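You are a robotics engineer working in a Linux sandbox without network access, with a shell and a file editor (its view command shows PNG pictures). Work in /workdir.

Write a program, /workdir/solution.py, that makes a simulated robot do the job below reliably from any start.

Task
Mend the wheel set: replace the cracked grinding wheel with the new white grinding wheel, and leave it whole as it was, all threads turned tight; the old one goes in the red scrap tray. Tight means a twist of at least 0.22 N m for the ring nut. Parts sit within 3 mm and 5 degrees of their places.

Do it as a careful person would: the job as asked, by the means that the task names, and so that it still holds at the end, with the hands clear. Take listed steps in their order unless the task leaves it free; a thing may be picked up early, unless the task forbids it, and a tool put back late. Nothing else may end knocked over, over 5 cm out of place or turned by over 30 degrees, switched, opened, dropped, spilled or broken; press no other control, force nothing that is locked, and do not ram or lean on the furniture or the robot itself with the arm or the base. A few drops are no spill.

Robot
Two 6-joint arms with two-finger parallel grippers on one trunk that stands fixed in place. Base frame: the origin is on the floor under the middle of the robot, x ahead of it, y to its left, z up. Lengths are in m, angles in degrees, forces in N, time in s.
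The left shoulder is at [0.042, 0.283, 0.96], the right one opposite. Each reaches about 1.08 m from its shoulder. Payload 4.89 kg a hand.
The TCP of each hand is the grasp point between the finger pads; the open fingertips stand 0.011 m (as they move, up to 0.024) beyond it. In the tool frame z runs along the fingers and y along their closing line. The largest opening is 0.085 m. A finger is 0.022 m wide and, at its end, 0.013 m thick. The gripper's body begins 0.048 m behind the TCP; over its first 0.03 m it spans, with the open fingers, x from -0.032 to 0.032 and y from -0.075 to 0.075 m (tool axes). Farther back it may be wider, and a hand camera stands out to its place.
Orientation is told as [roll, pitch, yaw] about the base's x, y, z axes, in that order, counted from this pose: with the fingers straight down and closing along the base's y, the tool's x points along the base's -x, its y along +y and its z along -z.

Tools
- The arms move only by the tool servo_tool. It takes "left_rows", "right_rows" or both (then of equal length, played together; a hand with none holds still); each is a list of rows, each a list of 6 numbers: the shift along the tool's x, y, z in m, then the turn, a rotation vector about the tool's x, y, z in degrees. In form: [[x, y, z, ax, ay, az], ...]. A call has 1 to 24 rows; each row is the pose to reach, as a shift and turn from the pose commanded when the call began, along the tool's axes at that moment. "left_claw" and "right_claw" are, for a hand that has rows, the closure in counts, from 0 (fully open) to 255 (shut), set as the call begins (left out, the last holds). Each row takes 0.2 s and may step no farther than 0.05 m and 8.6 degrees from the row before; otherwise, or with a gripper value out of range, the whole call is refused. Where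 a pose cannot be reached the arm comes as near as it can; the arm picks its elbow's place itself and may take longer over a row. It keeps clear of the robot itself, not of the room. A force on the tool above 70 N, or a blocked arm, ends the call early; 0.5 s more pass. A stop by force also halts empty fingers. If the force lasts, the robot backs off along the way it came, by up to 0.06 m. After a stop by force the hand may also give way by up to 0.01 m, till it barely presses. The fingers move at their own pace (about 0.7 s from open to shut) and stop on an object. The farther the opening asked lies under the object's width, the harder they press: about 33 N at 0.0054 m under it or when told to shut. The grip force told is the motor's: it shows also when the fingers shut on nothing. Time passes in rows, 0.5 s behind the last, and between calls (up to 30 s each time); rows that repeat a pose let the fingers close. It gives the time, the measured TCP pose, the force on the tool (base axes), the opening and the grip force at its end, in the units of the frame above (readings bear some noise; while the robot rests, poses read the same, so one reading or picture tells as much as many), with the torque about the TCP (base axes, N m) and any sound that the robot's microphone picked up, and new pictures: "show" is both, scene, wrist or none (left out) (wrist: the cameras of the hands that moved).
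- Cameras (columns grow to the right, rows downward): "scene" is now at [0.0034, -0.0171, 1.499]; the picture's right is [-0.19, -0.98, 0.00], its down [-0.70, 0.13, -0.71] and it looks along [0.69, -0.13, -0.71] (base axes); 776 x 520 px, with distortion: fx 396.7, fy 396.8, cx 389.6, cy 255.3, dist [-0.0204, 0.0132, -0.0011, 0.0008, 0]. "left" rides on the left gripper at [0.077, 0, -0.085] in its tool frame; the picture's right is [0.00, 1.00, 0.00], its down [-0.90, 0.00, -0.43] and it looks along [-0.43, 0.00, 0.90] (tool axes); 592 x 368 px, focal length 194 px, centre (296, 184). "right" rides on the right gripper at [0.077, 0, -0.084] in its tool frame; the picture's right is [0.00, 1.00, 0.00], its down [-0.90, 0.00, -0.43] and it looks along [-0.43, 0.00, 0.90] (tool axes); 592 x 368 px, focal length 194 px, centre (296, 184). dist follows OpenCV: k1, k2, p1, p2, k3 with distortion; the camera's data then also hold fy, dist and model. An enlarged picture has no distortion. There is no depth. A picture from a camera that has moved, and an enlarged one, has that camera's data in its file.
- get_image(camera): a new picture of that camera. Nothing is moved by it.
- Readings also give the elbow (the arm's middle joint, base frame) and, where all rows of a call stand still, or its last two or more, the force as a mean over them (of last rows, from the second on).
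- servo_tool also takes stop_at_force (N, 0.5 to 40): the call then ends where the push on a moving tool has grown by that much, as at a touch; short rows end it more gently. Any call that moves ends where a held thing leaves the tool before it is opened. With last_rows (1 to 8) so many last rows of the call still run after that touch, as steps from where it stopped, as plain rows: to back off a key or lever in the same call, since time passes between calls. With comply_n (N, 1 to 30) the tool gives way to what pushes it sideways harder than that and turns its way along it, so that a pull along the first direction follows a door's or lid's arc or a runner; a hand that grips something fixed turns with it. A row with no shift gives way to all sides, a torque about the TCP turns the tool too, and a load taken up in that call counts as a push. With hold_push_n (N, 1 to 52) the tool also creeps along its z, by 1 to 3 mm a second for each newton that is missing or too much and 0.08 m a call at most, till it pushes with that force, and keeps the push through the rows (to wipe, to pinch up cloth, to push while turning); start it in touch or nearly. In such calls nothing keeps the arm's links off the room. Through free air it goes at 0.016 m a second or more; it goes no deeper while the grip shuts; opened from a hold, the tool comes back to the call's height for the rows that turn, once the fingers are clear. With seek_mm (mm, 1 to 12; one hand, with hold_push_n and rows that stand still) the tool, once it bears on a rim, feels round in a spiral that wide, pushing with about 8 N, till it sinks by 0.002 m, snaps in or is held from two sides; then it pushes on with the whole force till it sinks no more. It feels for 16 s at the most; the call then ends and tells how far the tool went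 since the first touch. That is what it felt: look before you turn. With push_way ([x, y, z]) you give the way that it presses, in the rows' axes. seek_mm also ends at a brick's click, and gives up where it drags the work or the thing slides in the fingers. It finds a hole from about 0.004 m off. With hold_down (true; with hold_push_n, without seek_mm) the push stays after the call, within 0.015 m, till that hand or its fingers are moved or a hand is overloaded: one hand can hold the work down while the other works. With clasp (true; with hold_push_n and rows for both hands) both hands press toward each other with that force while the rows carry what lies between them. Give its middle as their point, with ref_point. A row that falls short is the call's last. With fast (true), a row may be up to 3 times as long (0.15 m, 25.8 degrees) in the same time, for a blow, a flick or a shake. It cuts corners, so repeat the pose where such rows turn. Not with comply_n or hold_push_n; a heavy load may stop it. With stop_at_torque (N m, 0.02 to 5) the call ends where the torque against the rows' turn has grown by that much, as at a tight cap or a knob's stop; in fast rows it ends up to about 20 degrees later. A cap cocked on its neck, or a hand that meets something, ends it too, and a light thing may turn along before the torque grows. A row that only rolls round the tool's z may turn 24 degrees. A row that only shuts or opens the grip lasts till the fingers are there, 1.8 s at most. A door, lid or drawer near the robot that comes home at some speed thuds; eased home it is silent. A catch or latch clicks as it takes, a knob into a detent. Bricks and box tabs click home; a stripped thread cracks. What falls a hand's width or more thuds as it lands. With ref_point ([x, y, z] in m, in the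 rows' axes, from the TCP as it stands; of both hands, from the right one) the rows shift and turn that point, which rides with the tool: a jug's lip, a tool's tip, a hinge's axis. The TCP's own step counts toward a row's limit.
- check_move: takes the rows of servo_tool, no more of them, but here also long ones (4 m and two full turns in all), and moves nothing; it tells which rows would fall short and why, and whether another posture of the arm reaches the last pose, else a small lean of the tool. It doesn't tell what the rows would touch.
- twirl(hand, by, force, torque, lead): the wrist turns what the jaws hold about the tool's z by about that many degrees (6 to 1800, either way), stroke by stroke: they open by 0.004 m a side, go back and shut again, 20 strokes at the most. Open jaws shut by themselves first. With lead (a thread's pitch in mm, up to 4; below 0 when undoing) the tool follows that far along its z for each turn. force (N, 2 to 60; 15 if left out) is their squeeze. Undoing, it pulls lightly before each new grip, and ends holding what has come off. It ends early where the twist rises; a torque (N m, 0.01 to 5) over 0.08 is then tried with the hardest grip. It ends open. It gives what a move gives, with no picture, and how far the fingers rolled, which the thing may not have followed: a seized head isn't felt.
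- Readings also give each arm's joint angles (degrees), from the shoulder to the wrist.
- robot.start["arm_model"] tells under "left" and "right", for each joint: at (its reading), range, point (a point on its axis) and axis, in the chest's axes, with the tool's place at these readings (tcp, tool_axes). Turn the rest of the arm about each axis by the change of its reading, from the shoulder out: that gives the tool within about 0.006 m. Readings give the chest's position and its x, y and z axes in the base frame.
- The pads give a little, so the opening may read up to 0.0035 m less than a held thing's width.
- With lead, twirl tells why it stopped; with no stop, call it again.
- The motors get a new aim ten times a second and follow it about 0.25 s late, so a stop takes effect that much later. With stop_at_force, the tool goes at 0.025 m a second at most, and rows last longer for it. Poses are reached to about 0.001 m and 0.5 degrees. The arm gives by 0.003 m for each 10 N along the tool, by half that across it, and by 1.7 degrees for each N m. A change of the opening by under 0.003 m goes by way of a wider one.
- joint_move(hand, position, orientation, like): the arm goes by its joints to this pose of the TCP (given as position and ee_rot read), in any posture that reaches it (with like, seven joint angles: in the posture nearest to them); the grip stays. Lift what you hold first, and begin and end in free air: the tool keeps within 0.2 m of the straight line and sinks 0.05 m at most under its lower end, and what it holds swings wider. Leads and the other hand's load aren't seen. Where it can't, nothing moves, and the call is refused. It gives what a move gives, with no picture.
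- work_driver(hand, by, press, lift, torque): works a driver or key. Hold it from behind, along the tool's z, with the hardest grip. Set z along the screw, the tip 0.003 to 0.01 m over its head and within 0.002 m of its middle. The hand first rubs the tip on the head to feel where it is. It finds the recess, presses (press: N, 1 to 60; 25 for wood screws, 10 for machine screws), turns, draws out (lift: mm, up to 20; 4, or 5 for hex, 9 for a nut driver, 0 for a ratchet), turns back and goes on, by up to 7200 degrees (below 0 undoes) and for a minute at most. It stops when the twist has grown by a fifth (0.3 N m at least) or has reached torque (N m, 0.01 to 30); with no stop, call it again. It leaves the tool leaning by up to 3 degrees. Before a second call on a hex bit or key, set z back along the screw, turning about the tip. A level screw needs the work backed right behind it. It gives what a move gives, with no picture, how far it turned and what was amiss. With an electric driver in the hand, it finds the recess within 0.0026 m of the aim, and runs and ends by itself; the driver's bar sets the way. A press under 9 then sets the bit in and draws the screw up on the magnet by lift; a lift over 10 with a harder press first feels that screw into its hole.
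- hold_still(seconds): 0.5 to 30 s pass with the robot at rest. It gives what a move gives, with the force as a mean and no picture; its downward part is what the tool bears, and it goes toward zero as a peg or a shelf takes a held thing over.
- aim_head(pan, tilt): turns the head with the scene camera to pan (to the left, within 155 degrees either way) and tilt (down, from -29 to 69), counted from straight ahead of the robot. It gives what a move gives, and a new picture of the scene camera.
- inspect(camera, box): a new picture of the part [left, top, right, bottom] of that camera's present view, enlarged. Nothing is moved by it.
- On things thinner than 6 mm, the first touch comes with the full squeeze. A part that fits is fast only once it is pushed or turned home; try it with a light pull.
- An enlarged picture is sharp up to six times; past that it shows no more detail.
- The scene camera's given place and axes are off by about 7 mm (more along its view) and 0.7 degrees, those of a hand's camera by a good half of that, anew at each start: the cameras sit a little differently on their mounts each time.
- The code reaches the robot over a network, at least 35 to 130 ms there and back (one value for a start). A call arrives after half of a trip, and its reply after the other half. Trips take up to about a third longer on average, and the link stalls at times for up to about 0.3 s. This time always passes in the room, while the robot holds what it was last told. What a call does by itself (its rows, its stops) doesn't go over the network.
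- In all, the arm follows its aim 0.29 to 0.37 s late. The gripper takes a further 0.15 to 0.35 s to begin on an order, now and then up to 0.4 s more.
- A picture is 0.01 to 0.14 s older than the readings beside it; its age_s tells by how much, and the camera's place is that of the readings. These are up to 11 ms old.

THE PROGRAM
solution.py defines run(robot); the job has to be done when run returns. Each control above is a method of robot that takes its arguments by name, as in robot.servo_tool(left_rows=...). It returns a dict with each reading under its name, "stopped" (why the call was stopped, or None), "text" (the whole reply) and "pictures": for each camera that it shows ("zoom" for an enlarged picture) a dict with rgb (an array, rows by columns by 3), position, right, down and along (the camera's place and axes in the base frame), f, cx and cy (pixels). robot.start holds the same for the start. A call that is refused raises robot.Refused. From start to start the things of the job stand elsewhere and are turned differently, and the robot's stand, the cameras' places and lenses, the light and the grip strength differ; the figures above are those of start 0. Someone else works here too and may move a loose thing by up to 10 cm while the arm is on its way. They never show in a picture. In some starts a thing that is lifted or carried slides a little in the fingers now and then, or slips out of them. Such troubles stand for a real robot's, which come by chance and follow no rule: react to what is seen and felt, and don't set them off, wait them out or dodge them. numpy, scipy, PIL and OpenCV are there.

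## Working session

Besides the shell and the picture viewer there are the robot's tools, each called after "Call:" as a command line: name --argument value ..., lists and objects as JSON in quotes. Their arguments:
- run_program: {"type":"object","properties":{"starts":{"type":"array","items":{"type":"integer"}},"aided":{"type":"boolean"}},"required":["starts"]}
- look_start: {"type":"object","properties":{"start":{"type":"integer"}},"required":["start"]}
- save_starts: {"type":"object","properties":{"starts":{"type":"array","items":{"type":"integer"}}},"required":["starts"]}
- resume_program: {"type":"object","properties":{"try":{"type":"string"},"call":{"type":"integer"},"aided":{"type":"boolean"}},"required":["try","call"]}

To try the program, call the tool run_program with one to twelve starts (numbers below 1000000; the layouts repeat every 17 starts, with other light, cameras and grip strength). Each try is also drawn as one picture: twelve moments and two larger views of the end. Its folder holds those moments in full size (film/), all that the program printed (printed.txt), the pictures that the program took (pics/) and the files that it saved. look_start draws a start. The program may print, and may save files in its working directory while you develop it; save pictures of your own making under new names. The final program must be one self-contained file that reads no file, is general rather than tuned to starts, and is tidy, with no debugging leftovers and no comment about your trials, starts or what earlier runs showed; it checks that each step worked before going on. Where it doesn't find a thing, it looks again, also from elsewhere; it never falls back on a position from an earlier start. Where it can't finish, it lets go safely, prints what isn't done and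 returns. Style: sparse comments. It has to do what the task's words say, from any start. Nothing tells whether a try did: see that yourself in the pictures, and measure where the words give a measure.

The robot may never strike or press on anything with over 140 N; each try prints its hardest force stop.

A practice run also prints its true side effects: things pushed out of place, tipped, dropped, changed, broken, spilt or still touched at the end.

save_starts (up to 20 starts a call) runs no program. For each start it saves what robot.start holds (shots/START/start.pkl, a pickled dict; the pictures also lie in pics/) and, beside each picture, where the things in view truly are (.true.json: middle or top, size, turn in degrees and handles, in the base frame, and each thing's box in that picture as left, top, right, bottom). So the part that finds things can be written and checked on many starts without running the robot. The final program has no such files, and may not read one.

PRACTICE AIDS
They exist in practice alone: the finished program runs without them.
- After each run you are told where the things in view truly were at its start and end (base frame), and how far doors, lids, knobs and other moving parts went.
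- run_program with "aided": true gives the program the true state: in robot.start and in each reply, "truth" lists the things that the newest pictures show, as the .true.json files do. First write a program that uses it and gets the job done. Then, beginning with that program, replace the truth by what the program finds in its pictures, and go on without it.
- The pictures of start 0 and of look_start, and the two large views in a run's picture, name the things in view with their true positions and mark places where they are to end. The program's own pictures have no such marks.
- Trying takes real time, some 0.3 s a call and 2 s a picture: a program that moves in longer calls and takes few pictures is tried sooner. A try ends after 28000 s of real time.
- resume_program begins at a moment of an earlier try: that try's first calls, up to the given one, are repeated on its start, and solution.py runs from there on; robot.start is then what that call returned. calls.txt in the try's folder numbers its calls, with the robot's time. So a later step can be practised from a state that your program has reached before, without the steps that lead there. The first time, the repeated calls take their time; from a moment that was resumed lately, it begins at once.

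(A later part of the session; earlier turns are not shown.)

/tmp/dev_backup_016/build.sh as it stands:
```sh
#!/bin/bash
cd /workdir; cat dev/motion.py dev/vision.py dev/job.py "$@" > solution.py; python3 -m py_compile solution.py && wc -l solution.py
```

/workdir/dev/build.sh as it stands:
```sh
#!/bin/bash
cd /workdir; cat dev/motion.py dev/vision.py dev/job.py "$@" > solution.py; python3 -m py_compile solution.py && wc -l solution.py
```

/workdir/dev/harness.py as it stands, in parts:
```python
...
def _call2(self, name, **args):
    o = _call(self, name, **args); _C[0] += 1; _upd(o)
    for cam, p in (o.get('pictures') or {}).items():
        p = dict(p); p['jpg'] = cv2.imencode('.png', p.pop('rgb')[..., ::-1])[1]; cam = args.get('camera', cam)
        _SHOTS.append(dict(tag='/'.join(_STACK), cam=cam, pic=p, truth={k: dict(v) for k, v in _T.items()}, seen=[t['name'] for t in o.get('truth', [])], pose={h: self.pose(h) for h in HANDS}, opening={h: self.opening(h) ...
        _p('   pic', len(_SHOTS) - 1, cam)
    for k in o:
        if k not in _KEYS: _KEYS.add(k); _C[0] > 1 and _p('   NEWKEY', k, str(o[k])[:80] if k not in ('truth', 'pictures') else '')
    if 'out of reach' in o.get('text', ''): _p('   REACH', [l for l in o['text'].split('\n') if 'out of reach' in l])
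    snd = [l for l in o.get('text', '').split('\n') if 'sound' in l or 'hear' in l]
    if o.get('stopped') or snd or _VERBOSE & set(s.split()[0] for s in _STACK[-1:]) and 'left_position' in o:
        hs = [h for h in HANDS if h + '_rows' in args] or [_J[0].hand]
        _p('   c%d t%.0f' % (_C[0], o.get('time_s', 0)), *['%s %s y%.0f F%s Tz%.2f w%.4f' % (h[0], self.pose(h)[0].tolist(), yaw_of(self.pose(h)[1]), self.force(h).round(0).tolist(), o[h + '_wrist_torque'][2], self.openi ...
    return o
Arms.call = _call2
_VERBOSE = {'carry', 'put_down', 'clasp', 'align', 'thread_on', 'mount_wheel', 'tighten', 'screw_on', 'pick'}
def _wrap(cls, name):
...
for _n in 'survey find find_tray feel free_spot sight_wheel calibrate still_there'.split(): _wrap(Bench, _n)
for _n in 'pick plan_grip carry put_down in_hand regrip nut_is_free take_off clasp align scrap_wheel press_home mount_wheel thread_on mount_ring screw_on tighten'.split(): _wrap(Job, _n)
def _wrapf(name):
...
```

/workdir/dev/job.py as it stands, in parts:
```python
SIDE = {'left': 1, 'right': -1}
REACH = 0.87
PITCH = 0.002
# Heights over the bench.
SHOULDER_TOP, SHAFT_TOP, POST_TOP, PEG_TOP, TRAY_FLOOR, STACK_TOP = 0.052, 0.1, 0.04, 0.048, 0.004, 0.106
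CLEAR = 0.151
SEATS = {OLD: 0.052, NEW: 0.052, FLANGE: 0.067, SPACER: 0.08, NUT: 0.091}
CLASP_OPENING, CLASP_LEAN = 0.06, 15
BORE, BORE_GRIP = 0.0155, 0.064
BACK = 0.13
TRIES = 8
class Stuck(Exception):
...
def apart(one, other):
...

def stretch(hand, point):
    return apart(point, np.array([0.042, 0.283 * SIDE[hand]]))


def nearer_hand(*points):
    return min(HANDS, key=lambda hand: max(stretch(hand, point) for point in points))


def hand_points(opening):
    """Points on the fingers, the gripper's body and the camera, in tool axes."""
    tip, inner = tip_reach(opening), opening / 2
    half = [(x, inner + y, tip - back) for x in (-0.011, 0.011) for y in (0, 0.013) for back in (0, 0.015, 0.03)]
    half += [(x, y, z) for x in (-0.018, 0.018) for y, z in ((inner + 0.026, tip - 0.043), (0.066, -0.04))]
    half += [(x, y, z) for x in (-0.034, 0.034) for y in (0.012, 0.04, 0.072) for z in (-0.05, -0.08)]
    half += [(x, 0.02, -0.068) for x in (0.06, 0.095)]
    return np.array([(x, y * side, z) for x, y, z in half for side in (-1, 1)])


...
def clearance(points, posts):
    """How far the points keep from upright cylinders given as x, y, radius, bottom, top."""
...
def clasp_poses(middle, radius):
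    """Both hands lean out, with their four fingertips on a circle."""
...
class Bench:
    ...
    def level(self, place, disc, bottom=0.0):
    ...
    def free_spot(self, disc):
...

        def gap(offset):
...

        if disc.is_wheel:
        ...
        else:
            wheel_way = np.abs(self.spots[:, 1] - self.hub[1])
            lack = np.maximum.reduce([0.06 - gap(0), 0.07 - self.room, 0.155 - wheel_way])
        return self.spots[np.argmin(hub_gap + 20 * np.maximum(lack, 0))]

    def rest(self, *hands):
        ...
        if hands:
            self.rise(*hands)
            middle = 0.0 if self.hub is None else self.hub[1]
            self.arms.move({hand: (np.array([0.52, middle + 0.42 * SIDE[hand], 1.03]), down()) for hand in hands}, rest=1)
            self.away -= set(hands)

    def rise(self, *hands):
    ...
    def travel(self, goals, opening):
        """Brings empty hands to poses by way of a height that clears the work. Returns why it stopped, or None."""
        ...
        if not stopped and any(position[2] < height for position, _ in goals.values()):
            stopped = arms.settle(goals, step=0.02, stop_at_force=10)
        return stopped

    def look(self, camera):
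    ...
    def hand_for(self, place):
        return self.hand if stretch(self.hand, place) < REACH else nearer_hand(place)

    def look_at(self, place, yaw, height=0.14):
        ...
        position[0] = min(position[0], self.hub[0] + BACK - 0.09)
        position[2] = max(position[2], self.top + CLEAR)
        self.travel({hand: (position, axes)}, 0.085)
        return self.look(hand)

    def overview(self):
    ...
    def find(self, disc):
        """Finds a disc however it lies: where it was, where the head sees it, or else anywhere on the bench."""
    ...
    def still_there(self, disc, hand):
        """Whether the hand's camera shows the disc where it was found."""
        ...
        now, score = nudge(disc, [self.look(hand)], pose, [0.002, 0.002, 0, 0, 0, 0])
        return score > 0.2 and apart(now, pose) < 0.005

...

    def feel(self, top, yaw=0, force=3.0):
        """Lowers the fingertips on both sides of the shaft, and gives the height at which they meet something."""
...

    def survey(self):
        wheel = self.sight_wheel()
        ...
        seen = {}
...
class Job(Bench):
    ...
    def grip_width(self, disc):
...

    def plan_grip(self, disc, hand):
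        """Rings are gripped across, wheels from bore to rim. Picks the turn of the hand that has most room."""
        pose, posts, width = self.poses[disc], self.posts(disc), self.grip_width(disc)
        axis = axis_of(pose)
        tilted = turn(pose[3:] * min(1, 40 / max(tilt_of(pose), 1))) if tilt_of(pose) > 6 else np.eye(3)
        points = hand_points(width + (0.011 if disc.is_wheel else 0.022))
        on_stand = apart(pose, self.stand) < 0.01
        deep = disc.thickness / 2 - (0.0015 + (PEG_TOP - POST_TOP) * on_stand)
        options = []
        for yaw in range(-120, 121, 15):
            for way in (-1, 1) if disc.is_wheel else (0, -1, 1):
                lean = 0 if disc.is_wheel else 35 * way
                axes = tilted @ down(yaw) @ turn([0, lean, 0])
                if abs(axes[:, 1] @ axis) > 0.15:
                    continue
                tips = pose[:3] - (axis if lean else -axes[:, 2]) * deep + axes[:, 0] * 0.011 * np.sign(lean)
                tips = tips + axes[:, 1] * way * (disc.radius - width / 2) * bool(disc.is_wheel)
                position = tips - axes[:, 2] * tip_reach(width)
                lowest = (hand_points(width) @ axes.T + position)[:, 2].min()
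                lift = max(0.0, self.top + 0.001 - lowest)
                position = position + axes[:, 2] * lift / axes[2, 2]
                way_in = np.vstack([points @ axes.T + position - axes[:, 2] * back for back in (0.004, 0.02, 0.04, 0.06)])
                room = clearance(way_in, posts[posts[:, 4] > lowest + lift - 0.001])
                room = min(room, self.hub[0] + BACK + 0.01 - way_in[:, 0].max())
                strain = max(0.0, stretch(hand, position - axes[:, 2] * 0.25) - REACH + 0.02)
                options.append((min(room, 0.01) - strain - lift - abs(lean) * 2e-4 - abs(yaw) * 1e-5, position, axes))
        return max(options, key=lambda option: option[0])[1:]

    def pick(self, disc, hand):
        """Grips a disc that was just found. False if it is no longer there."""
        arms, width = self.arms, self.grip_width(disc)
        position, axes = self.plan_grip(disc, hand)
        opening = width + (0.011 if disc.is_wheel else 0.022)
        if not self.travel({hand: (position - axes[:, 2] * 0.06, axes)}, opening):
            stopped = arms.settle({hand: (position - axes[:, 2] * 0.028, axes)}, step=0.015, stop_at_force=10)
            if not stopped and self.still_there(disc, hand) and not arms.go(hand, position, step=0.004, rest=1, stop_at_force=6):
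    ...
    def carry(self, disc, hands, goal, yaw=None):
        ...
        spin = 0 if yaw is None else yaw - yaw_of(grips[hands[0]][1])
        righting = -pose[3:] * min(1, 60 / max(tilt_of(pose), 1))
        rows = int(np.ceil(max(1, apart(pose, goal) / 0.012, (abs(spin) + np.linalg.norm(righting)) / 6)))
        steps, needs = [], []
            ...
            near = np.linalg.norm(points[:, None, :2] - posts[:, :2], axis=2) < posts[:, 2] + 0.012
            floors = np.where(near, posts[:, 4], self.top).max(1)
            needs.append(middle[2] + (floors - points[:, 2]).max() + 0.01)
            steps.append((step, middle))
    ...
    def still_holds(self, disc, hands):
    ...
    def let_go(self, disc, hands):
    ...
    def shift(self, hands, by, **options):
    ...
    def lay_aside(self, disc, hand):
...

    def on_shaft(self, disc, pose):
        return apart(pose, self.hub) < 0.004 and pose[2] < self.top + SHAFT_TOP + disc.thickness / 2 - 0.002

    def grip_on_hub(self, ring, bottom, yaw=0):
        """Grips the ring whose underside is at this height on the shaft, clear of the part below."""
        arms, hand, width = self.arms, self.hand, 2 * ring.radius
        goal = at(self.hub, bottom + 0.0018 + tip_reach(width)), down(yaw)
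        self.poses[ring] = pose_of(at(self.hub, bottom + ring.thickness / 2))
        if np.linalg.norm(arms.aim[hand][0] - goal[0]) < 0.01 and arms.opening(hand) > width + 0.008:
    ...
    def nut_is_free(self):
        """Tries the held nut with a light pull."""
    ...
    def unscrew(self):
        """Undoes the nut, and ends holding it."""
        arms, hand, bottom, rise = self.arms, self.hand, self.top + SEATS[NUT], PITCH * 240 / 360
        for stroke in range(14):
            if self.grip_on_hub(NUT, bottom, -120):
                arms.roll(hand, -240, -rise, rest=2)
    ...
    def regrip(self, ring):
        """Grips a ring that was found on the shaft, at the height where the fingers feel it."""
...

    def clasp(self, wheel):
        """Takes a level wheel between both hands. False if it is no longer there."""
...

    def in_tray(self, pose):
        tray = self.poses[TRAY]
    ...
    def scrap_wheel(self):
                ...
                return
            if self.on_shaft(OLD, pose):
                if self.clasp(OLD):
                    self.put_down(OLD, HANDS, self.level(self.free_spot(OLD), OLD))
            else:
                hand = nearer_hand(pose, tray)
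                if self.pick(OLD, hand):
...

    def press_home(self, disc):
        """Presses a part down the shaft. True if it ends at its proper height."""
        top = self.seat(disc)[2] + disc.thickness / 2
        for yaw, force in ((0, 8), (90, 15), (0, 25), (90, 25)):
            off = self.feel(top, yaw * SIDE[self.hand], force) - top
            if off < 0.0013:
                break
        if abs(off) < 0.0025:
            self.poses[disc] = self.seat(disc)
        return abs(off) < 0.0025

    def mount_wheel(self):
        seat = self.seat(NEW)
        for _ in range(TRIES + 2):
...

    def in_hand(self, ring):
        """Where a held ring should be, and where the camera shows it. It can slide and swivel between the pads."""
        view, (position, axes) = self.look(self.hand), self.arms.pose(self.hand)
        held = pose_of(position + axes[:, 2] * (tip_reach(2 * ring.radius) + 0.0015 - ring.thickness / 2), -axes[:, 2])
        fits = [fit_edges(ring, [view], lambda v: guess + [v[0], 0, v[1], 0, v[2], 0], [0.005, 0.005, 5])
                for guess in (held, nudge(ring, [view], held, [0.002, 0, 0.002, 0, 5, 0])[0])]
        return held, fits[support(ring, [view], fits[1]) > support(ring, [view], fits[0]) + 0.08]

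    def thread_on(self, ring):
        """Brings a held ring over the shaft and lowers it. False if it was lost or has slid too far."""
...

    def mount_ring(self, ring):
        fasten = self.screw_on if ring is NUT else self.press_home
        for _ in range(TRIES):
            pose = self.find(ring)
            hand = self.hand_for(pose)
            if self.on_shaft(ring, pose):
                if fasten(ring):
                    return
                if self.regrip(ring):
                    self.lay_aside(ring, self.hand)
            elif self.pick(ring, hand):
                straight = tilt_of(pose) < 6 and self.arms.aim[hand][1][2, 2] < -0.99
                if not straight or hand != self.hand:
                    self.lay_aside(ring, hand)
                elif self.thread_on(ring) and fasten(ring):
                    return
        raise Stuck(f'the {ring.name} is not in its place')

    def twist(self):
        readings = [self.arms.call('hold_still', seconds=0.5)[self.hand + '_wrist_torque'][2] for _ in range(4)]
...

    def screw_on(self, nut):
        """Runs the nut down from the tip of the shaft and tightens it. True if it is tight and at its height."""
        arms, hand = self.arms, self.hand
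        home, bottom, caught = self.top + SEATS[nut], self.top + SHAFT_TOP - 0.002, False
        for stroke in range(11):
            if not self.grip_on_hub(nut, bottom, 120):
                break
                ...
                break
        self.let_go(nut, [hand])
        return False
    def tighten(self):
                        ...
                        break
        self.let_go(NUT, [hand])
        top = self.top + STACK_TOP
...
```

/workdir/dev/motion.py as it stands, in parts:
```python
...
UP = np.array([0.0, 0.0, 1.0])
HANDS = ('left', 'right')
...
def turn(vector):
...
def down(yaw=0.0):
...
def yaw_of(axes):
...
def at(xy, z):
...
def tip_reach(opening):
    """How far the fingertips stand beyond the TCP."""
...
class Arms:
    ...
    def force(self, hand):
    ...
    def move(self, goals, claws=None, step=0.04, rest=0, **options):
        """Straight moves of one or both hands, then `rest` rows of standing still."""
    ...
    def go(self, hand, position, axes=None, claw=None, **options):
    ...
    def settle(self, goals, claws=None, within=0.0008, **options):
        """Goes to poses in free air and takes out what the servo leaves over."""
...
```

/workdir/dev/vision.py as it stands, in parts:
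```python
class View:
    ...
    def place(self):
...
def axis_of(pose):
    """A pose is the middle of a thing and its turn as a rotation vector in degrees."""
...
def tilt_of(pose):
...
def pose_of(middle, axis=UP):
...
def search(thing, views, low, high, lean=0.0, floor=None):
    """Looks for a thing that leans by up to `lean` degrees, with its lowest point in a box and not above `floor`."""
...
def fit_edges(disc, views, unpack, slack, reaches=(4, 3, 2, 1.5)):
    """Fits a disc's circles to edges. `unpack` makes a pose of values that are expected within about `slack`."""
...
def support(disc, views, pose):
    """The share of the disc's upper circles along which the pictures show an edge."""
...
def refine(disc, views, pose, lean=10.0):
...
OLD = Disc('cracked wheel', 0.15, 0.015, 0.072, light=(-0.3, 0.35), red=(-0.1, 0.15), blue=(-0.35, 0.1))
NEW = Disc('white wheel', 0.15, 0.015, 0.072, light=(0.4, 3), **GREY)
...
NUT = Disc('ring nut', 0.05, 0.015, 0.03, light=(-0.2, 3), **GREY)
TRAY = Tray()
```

```bash
cd /workdir && python3 - <<'E'
p='dev/job.py'; s=open(p).read()
def sub(a,b,new):
    global s
    i=s.index(a); j=s.index(b,i); s=s[:i]+new+s[j:]
def rep(a,b):
    global s
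    assert a in s,a
    s=s.replace(a,b)
rep("REACH = 0.87\n","REACH = 0.92\n")
rep("CLASP_OPENING, CLASP_LEAN = 0.06, 15","CLASP_OPENING, CLASP_LEAN, CLASP_FORCE = 0.06, 15, 28")
sub("def stretch(","def hand_points(",'''def arm_line(hand, position, along=-UP):
    """From the foot of the arm to its wrist, for a tool at this position that points `along`."""
    return position - 0.28 * along - [0.06, 0.42 * SIDE[hand], 0.96]


def stretch(hand, place):
    return np.linalg.norm(arm_line(hand, np.dstack([place[..., 0], place[..., 1], place[..., 0] * 0 + 0.87])[0]), axis=1)


def nearer_hand(*places):
    return min(HANDS, key=lambda hand: max(stretch(hand, place) for place in places))


''')
sub("def stretch(","def nearer_hand(",'''def stretch(hand, places):
    return np.linalg.norm(places[..., :2] - [0.06, 0.42 * SIDE[hand]], axis=-1)


''')
rep("""            lack = np.maximum.reduce([0.06 - gap(0), 0.07 - self.room, 0.155 - wheel_way])
""","""            too_far = stretch(self.hand, self.spots) - (REACH - 0.06)
            lack = np.maximum.reduce([0.06 - gap(0), 0.07 - self.room, 0.155 - wheel_way, too_far])
""")
rep("""            middle = 0.0 if self.hub is None else self.hub[1]
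            self.arms.move({hand: (np.array([0.52, middle + 0.42 * SIDE[hand], 1.03]), down()) for hand in hands}, rest=1)
""","""            middle = 0.0 if self.hub is None else self.hub[1]
            aside = {hand: SIDE[hand] * (0.44 + max(0.0, middle * SIDE[hand])) for hand in hands}
            self.arms.move({hand: (np.array([0.52, aside[hand], 1.03]), down()) for hand in hands}, rest=1)
""")
rep("return self.hand if stretch(self.hand, place) < REACH else nearer_hand(place)","return self.hand if stretch(self.hand, place) < REACH - 0.03 else nearer_hand(place)")
rep("""        position[2] = max(position[2], self.top + CLEAR)
""","""        position[2] = max(position[2], self.top + CLEAR)
        line = arm_line(hand, position)
        position[:2] -= line[:2] * max(0.0, 1 - (REACH - 0.01) / np.linalg.norm(line)) * 1.1
""")
rep("        return score > 0.2 and apart(now, pose) < 0.005","        return score > (0.3 if tilt_of(pose) < 45 else 0.2) and apart(now, pose) < 0.005")
sub("    def feel(","    def survey(",'''    def feel(self, top, yaw=0, force=3.0, opening=0.038):
        """Lowers the fingertips on both sides of the shaft, and gives the height at which they meet something."""
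        arms, hand, tip = self.arms, self.hand, tip_reach(opening)
        self.travel({hand: (at(self.hub, max(top + 0.016, self.top + SHAFT_TOP + 0.012) + tip), down(yaw))}, opening)
        arms.go(hand, at(self.hub, top - 0.012 + tip), step=0.003, stop_at_force=force)
        height = arms.pose(hand)[0][2] - tip
        self.rise(hand)
        return height

''')
sub("    def plan_grip(","    def pick(",'''    def plan_grip(self, disc, hand):
        """Rings are gripped across, wheels from bore to rim. Picks the pose of the hand that has most room."""
        pose, posts, width = self.poses[disc], self.posts(disc), self.grip_width(disc)
        axis, tilt = axis_of(pose), tilt_of(pose)
        points = hand_points(self.approach_width(disc))
        deep = disc.thickness / 2 - 0.0015 - (PEG_TOP - POST_TOP) * (apart(pose, self.stand) < 0.01)
        if disc.is_wheel:
            tilted = turn(pose[3:] * min(1, 40 / tilt)) if tilt > 4 else np.eye(3)
            grips = [(tilted @ down(yaw), 0, side) for yaw in range(-120, 121, 5) for side in (-1, 1)]
        else:
            grips = [(down(yaw) @ turn([0, lean, 0]), lean, 0) for yaw in range(-120, 121, 5) for lean in (0, -35, 35)]
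        options = []
        for axes, lean, side in grips:
            if abs(axes[:, 1] @ axis) > 0.1:
                continue
            tips = pose[:3] + axes[:, 1] * side * (disc.radius - width / 2) + axes[:, 0] * 0.011 * np.sign(lean)
            position = tips + (axes[:, 2] if disc.is_wheel else -UP) * deep - axes[:, 2] * tip_reach(width)
            lowest = (hand_points(width) @ axes.T + position)[:, 2].min()
            lift = max(0.0, self.top + 0.001 - lowest)
            position = position + axes[:, 2] * lift / axes[2, 2]
            way_in = np.vstack([points @ axes.T + position - axes[:, 2] * back for back in (0.004, 0.02, 0.04, 0.06)])
            room = min(0.01, clearance(way_in, posts[posts[:, 4] > lowest + lift - 0.001]),
                       self.hub[0] + BACK + 0.01 - way_in[:, 0].max())
            strain = max(0.0, np.linalg.norm(arm_line(hand, position - axes[:, 2] * 0.06, axes[:, 2])) - REACH)
            options.append((room - strain - lift - abs(lean) * 2e-4 - abs(yaw_of(axes)) * 1e-5, position, axes))
        return max(options, key=lambda option: option[0])[1:]

''')
rep("""    def plan_grip(""","""    def approach_width(self, disc):
        return self.grip_width(disc) + (0.011 if disc.is_wheel else 0.022)

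    def plan_grip(""")
rep("""        arms, width = self.arms, self.grip_width(disc)
        position, axes = self.plan_grip(disc, hand)
        opening = width + (0.011 if disc.is_wheel else 0.022)
""","""        arms, width, opening = self.arms, self.grip_width(disc), self.approach_width(disc)
        position, axes = self.plan_grip(disc, hand)
""")
rep("""        righting = -pose[3:] * min(1, 60 / max(tilt_of(pose), 1))
""","""        tilt = max(tilt_of(pose), 0.1)
        righting = -pose[3:] / tilt * (min(tilt, 60) if disc.is_wheel else np.clip(tilt - 50, 0, 35))
""")
rep("""            floors = np.where(near, posts[:, 4], self.top).max(1)
""","""            floors = np.where(near, posts[:, 4], self.top + TRAY.thickness * (disc.is_wheel and len(hands) == 1)).max(1)
""")
sub("    def on_shaft(","    def grip_on_hub(",'''    def on_shaft(self, disc, pose):
        """Whether the shaft is in the bore. A wheel may hang on its tip; a ring has to be nearly level."""
        if disc.is_wheel:
            return apart(pose, self.hub) < 0.014
        low = pose[2] < self.top + SHAFT_TOP + disc.thickness / 2 + (0.001 if disc is NUT else -0.003)
        return low and apart(pose, self.hub) < 0.004 and tilt_of(pose) < 12

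''')
sub("    def clasp(","    def in_tray(",'''    def balance(self):
        """Turns and shifts the clasping hands until all four fingers bear alike; on two, a wheel would swing."""
        arms = self.arms
        for _ in range(8):
            excess = np.mean([arms.force(hand)[1] * SIDE[hand] for hand in HANDS]) - CLASP_FORCE
            twists = {hand: arms.last[hand + '_wrist_torque'][2] for hand in HANDS}
            if not self.still_holds(NEW, HANDS) or abs(excess) < 4 and max(map(abs, twists.values())) < 0.25:
                break
            arms.move({hand: (position + [0, SIDE[hand] * excess * 0.0003, 0], turn(UP * 1.7 * twists[hand]) @ axes)
                       for hand, (position, axes) in arms.aim.items()}, rest=3)
        return self.still_holds(NEW, HANDS)

    def clasp(self, wheel):
        """Takes a level wheel between both hands. False if it is no longer there."""
        arms, pose = self.arms, self.poses[wheel]
        above, beside = (clasp_poses(pose[:3] + UP * height, wheel.radius + 0.008) for height in (0.03, 0))
        if not self.travel(above, CLASP_OPENING) and self.still_there(wheel, self.hand):
            if not arms.settle(beside, within=0.001, step=0.005, stop_at_force=8):
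                arms.move(clasp_poses(pose[:3], wheel.radius - 0.01), step=0.003, rest=3)
                if self.balance() and not self.shift(HANDS, UP * 0.004, rest=3) and self.balance():
                    self.poses[wheel] = pose_of(pose[:3] + UP * 0.004)
                    return True
                self.let_go(wheel, HANDS)
        self.rise(*HANDS)
        return False

    def align(self, wheel):
        """Looks at the clasped wheel and brings it level over the shaft."""
        for attempt in range(5):
            if not self.balance():
                return False
            view, guess = self.look(self.hand), self.poses[wheel]
            pose, score = search(wheel, [view], guess[:3] - [0.02, 0.02, 0.04], guess[:3] + [0.02, 0.02, 0.01], lean=15)
            if score < 0.35:
                return False
            pose = self.poses[wheel] = refine(wheel, [view], pose)
            if apart(pose, self.hub) < 0.001 and tilt_of(pose) < 1.5 or attempt == 4:
                return True
            goal, swing = at(self.hub, max(pose[2], guess[2])), turn(-pose[3:] * (tilt_of(pose) > 1.5))
            aims = {hand: (goal + swing @ (position - pose[:3]), swing @ axes)
                    for hand, (position, axes) in self.arms.aim.items()}
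            if self.arms.move(aims, step=0.004, rest=3):
                return False
            self.poses[wheel] = pose_of(goal)

''')
rep("""            if self.on_shaft(OLD, pose):
                if self.clasp(OLD):
""","""            if self.on_shaft(OLD, pose):
                if tilt_of(pose) > 3:
                    self.press_home(OLD)
                elif self.clasp(OLD):
""")
sub("    def press_home(","    def mount_wheel(",'''    def press_home(self, disc):
        """Presses a part down the shaft, high side first. True if it was seen level and is felt at its height."""
        pose, seat, axis = self.poses[disc], self.seat(disc), axis_of(self.poses[disc])
        top = seat[2] + disc.thickness / 2
        if tilt_of(pose) < 4 and abs(pose[2] - seat[2]) < 0.002:
            if abs(self.feel(top, 0, 8) - top) < 0.0015:
                self.poses[disc] = seat
                return True
        yaw = np.degrees(np.arctan2(axis[1], axis[0])) % 180 - 90
        self.feel(top, yaw, 20, 0.06 if disc.is_wheel else 0.034)
        return False

''')
sub("    def in_hand(","    def thread_on(",'''    def in_hand(self, ring):
        """Where a held ring should be, and where the camera shows it. It can slide and swivel between the pads."""
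        view, (position, axes) = self.look(self.hand), self.arms.pose(self.hand)
        held = pose_of(position + axes[:, 2] * (tip_reach(2 * ring.radius) + 0.0015 - ring.thickness / 2), -axes[:, 2])
        seen = fit_edges(ring, [view], lambda values: held + np.r_[values[:3], 0, values[3], 0], [0.005, 0.002, 0.005, 5])
        return held, np.r_[seen[0], held[1], seen[2:]] if support(ring, [view], seen) > 0.45 else held

''')
sub("    def mount_ring(","    def twist(",'''    def mount_ring(self, ring):
        for _ in range(TRIES + 2):
            pose = self.find(ring)
            hand = self.hand_for(pose)
            if self.on_shaft(ring, pose):
                if self.screw_on() if ring is NUT else self.press_home(ring):
                    return
                if ring is NUT and self.regrip(ring) and self.nut_is_free():
                    self.lay_aside(ring, self.hand)
            elif self.pick(ring, hand):
                straight = tilt_of(pose) < 6 and self.arms.aim[hand][1][2, 2] < -0.99
                if not straight or hand != self.hand:
                    self.lay_aside(ring, hand)
                elif self.thread_on(ring) and ring is NUT and self.screw_on():
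                    return
        raise Stuck(f'the {ring.name} is not in its place')

''')
rep("def screw_on(self, nut):","def screw_on(self):")
rep("self.top + SEATS[nut]","self.top + SEATS[NUT]"); rep("self.grip_on_hub(nut,","self.grip_on_hub(NUT,"); rep("self.let_go(nut, [hand])","self.let_go(NUT, [hand])")
rep("""            stopped = arms.settle({hand: (position - axes[:, 2] * 0.028, axes)}, step=0.015, stop_at_force=10)""","""            stopped = arms.settle({hand: (position - axes[:, 2] * 0.028, axes)}, within=0.0012, step=0.015, stop_at_force=10)""")
rep("""            stopped = arms.settle(goals, step=0.02, stop_at_force=10)""","""            stopped = arms.settle(goals, within=0.0012, step=0.02, stop_at_force=10)""")
open(p,'w').write(s)
p='dev/harness.py'; s=open(p).read()
rep("in_hand regrip nut_is_free","in_hand regrip balance nut_is_free")
rep("_VERBOSE = {'carry',","_VERBOSE = {'balance', 'carry',")
rep("if k not in _KEYS: _KEYS.add(k)","if k not in _KEYS and not k.startswith('stopped') and 'reach' not in k: _KEYS.add(k)")
open(p,'w').write(s)
E
dev/build.sh dev/harness.py; sed -n '/def grip_on_hub/,/def balance/p' dev/job.py
```

```text
1217 solution.py
    def grip_on_hub(self, ring, bottom, yaw=0):
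        """Grips the ring whose underside is at this height on the shaft, clear of the part below."""
        arms, hand, width = self.arms, self.hand, 2 * ring.radius
        goal = at(self.hub, bottom + 0.0018 + tip_reach(width)), down(yaw)
        self.poses[ring] = pose_of(at(self.hub, bottom + ring.thickness / 2))
        if np.linalg.norm(arms.aim[hand][0] - goal[0]) < 0.01 and arms.opening(hand) > width + 0.008:
            stopped = arms.roll(hand, yaw_of(arms.aim[hand][1]) - yaw) or arms.settle({hand: goal}, step=0.01)
        else:
            stopped = self.travel({hand: goal}, width + 0.018)
        if not stopped:
            arms.claw(hand, 255)
            if self.holds(hand, width):
                return True
        self.let_go(ring, [hand])
        return False

    def nut_bottom(self):
        return self.arms.pose(self.hand)[0][2] - tip_reach(2 * NUT.radius) - 0.0018

    def nut_is_free(self):
        """Tries the held nut with a light pull."""
        before = self.nut_bottom()
        self.shift([self.hand], UP * 0.003, rest=3)
        free = self.nut_bottom() - before > 0.0015
        self.shift([self.hand], UP * -0.003, rest=1)
        return free

    def unscrew(self):
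        """Undoes the nut, and ends holding it."""
        arms, hand, bottom, rise = self.arms, self.hand, self.top + SEATS[NUT], PITCH * 240 / 360
        for stroke in range(14):
            if self.grip_on_hub(NUT, bottom, -120):
                arms.roll(hand, -240, -rise, rest=2)
                bottom = min(bottom + rise, self.top + SHAFT_TOP - 0.001)
                if stroke >= 4 and self.nut_is_free():
                    self.poses[NUT] = pose_of(at(self.hub, bottom + NUT.thickness / 2))
                    return True
                arms.claw(hand, counts(0.064))
            elif not self.on_shaft(NUT, self.find(NUT)):
                return False
            else:
                bottom = self.feel(bottom + NUT.thickness) - NUT.thickness
        raise Stuck('the ring nut does not come off')

    def regrip(self, ring):
        """Grips a ring that was found on the shaft, at the height where the fingers feel it."""
        return self.grip_on_hub(ring, self.feel(self.poses[ring][2] + ring.thickness / 2) - ring.thickness)

    def take_off(self, ring):
        hand = self.hand
        held = self.unscrew() if ring is NUT else self.grip_on_hub(ring, self.top + SEATS[ring])
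        for _ in range(TRIES):
            if held:
                self.lay_aside(ring, hand)
            pose = self.find(ring)
            if self.on_bench(ring) and apart(pose, self.free_spot(ring)) < 0.03:
                return
            hand = self.hand_for(pose)
            held = self.regrip(ring) if self.on_shaft(ring, pose) else self.pick(ring, hand)
        raise Stuck(f'the {ring.name} could not be laid aside')

    def balance(self):
```

```bash
cd /workdir && ls && ls dev && wc -l dev/*.py solution.py && cat dev/build.sh && cat dev/motion.py
```

```text
__pycache__
dev
pics
runs
shots
solution.py
start0
aided1.py
base.py
build.sh
data.py
harness.py
job.py
kin.py
lib.py
mont.py
motion.py
show.py
t_head.py
tr.sh
vision.py
   140 dev/aided1.py
    72 dev/base.py
    19 dev/data.py
    68 dev/harness.py
   724 dev/job.py
    32 dev/kin.py
    25 dev/lib.py
    11 dev/mont.py
   149 dev/motion.py
     7 dev/show.py
    28 dev/t_head.py
   276 dev/vision.py
  1217 solution.py
  2768 total
#!/bin/bash
cd /workdir; cat dev/motion.py dev/vision.py dev/job.py "$@" > solution.py; python3 -m py_compile solution.py && wc -l solution.py
from functools import partial

import numpy as np
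import cv2
from scipy.optimize import least_squares
from scipy.spatial.transform import Rotation

UP = np.array([0.0, 0.0, 1.0])
HANDS = ('left', 'right')
TOOL_DOWN = np.diag([-1.0, 1.0, -1.0])


def turn(vector):
    return Rotation.from_rotvec(vector, degrees=True).as_matrix()


def turn_of(matrix):
    return Rotation.from_matrix(matrix).as_rotvec(degrees=True)


def down(yaw=0.0):
    return turn(UP * yaw) @ TOOL_DOWN


def lean_of(axis):
    """The shortest turn that takes the upright to this axis."""
    side = np.cross(UP, axis)
    return side / max(np.linalg.norm(side), 1e-9) * np.degrees(np.arctan2(np.linalg.norm(side), axis[2]))


def yaw_of(axes):
    level = turn(-lean_of(-axes[:, 2])) @ axes
    return float(np.degrees(np.arctan2(-level[0, 1], level[1, 1])))


def between(start, end, shares):
    """Tool poses on the way from one to another. The yaw never passes through 180, where the wrist ends."""
    first, last = (np.r_[position, lean_of(-axes[:, 2]), yaw_of(axes)] for position, axes in (start, end))
    return [(mix[:3], turn(mix[3:6]) @ down(mix[6])) for mix in (first + (last - first) * s for s in shares)]


def rows_for(start, end, step):
    swing = np.linalg.norm(lean_of(-end[1][:, 2]) - lean_of(-start[1][:, 2])) + abs(yaw_of(end[1]) - yaw_of(start[1]))
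    return max(1, int(np.ceil(max(np.linalg.norm(end[0] - start[0]) / step, swing / 7) - 1e-6)))


def heading(degrees):
    return np.array([np.cos(np.radians(degrees)), np.sin(np.radians(degrees)), 0.0])


def at(xy, z):
    return np.array([xy[0], xy[1], z], float)


def tip_reach(opening):
    """How far the fingertips stand beyond the TCP."""
    return np.sqrt(0.05705 ** 2 - (opening / 2 - 0.005) ** 2) - 0.032


def counts(opening):
    return int(np.clip(round(255 * (1 - opening / 0.085)), 0, 255))


class Arms:
    """Moves in base-frame poses (position, axes) and keeps track of what was commanded."""

    def __init__(self, robot):
        self.robot = robot
        self.last = robot.start
        self.aim = {hand: self.pose(hand) for hand in HANDS}

    def call(self, name, **args):
        reply = getattr(self.robot, name)(**args)
        if 'left_position' in reply:
            self.last = reply
        return reply

    def pose(self, hand):
        axes = Rotation.from_euler('xyz', self.last[hand + '_ee_rot'], degrees=True).as_matrix()
        return np.array(self.last[hand + '_position'], float), axes @ TOOL_DOWN

    def force(self, hand):
        return np.array(self.last.get(hand + '_mean force', self.last[hand + '_contact_force']), float)

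    def opening(self, hand):
        return self.last[hand + '_grip_width']

    def play(self, paths, claws=None, **options):
        """Runs lists of poses, one for each hand. Returns why it stopped early, or None."""
        for first in range(0, len(next(iter(paths.values()))), 24):
            parts = {hand: path[first:first + 24] for hand, path in paths.items()}
            args = {hand + '_claw': claw for hand, claw in (claws or {}).items() if claw is not None}
            for hand, part in parts.items():
                origin, axes = self.aim[hand]
                args[hand + '_rows'] = [np.r_[axes.T @ (p - origin), turn_of(axes.T @ a)].tolist() for p, a in part]
            reply = self.call('servo_tool', **args, **options)
            stopped = reply['stopped'] or ('out of reach' if 'out of reach' in reply['text'] else None)
            for hand, part in parts.items():
                self.aim[hand] = self._aim_after_stop(hand, part, stopped) if stopped else part[-1]
            if stopped:
                return stopped
        return None

    def _aim_after_stop(self, hand, path, stopped):
        position, axes = self.pose(hand)
        origin = self.aim[hand][0]
        way = path[-1][0] - origin
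        if "row's line" in stopped and np.linalg.norm(way) > 1e-4:
            position = origin + way * ((position - origin) @ way) / (way @ way)
            if np.linalg.norm(turn_of(self.aim[hand][1].T @ path[-1][1])) < 0.5:
                axes = path[-1][1]
        return position, axes

    def move(self, goals, claws=None, step=0.04, rest=0, **options):
        """Straight moves of one or both hands, then `rest` rows of standing still."""
        rows = max(rows_for(self.aim[hand], goal, step) for hand, goal in goals.items())
        shares = [k / rows for k in range(1, rows + 1)] + [1.0] * rest
        return self.play({hand: between(self.aim[hand], goal, shares) for hand, goal in goals.items()}, claws, **options)

    def go(self, hand, position, axes=None, claw=None, **options):
        axes = self.aim[hand][1] if axes is None else axes
        return self.move({hand: (np.array(position, float), axes)}, {hand: claw}, **options)

    def settle(self, goals, claws=None, within=0.0008, **options):
        """Goes to poses in free air and takes out what the servo leaves over."""
        stopped = self.move(goals, claws, rest=2, **options)
        for _ in range(3):
            off = {hand: goal for hand, goal in goals.items() if np.linalg.norm(self.pose(hand)[0] - goal[0]) > within}
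            if stopped or not off:
                break
            for hand, (position, axes) in off.items():
                now, now_axes = self.pose(hand)
                astray = np.linalg.norm(turn_of(axes.T @ now_axes)) > 1
                self.aim[hand] = (now, now_axes) if astray else (position + 0.7 * (now - position), axes)
            stopped = self.move(off, rest=2)
        return stopped

    def roll(self, hand, by, sink=0.0, step_turn=20.0, rest=0, **options):
        """Turns about the tool's z (clockwise seen from above when it points down)."""
        rows = max(1, int(np.ceil(abs(by) / step_turn)))
        shares = [k / rows for k in range(1, rows + 1)] + [1.0] * rest
        position, axes = self.aim[hand]
        stopped = self.call('servo_tool', **{hand + '_rows': [[0, 0, sink * s, 0, 0, by * s] for s in shares]},
                            **options)['stopped']
        self.aim[hand] = self.pose(hand) if stopped else (position + axes[:, 2] * sink, axes @ turn(UP * by))
        return stopped

    def claw(self, hand, claw):
        return self.play({hand: [self.aim[hand]]}, {hand: claw})
```

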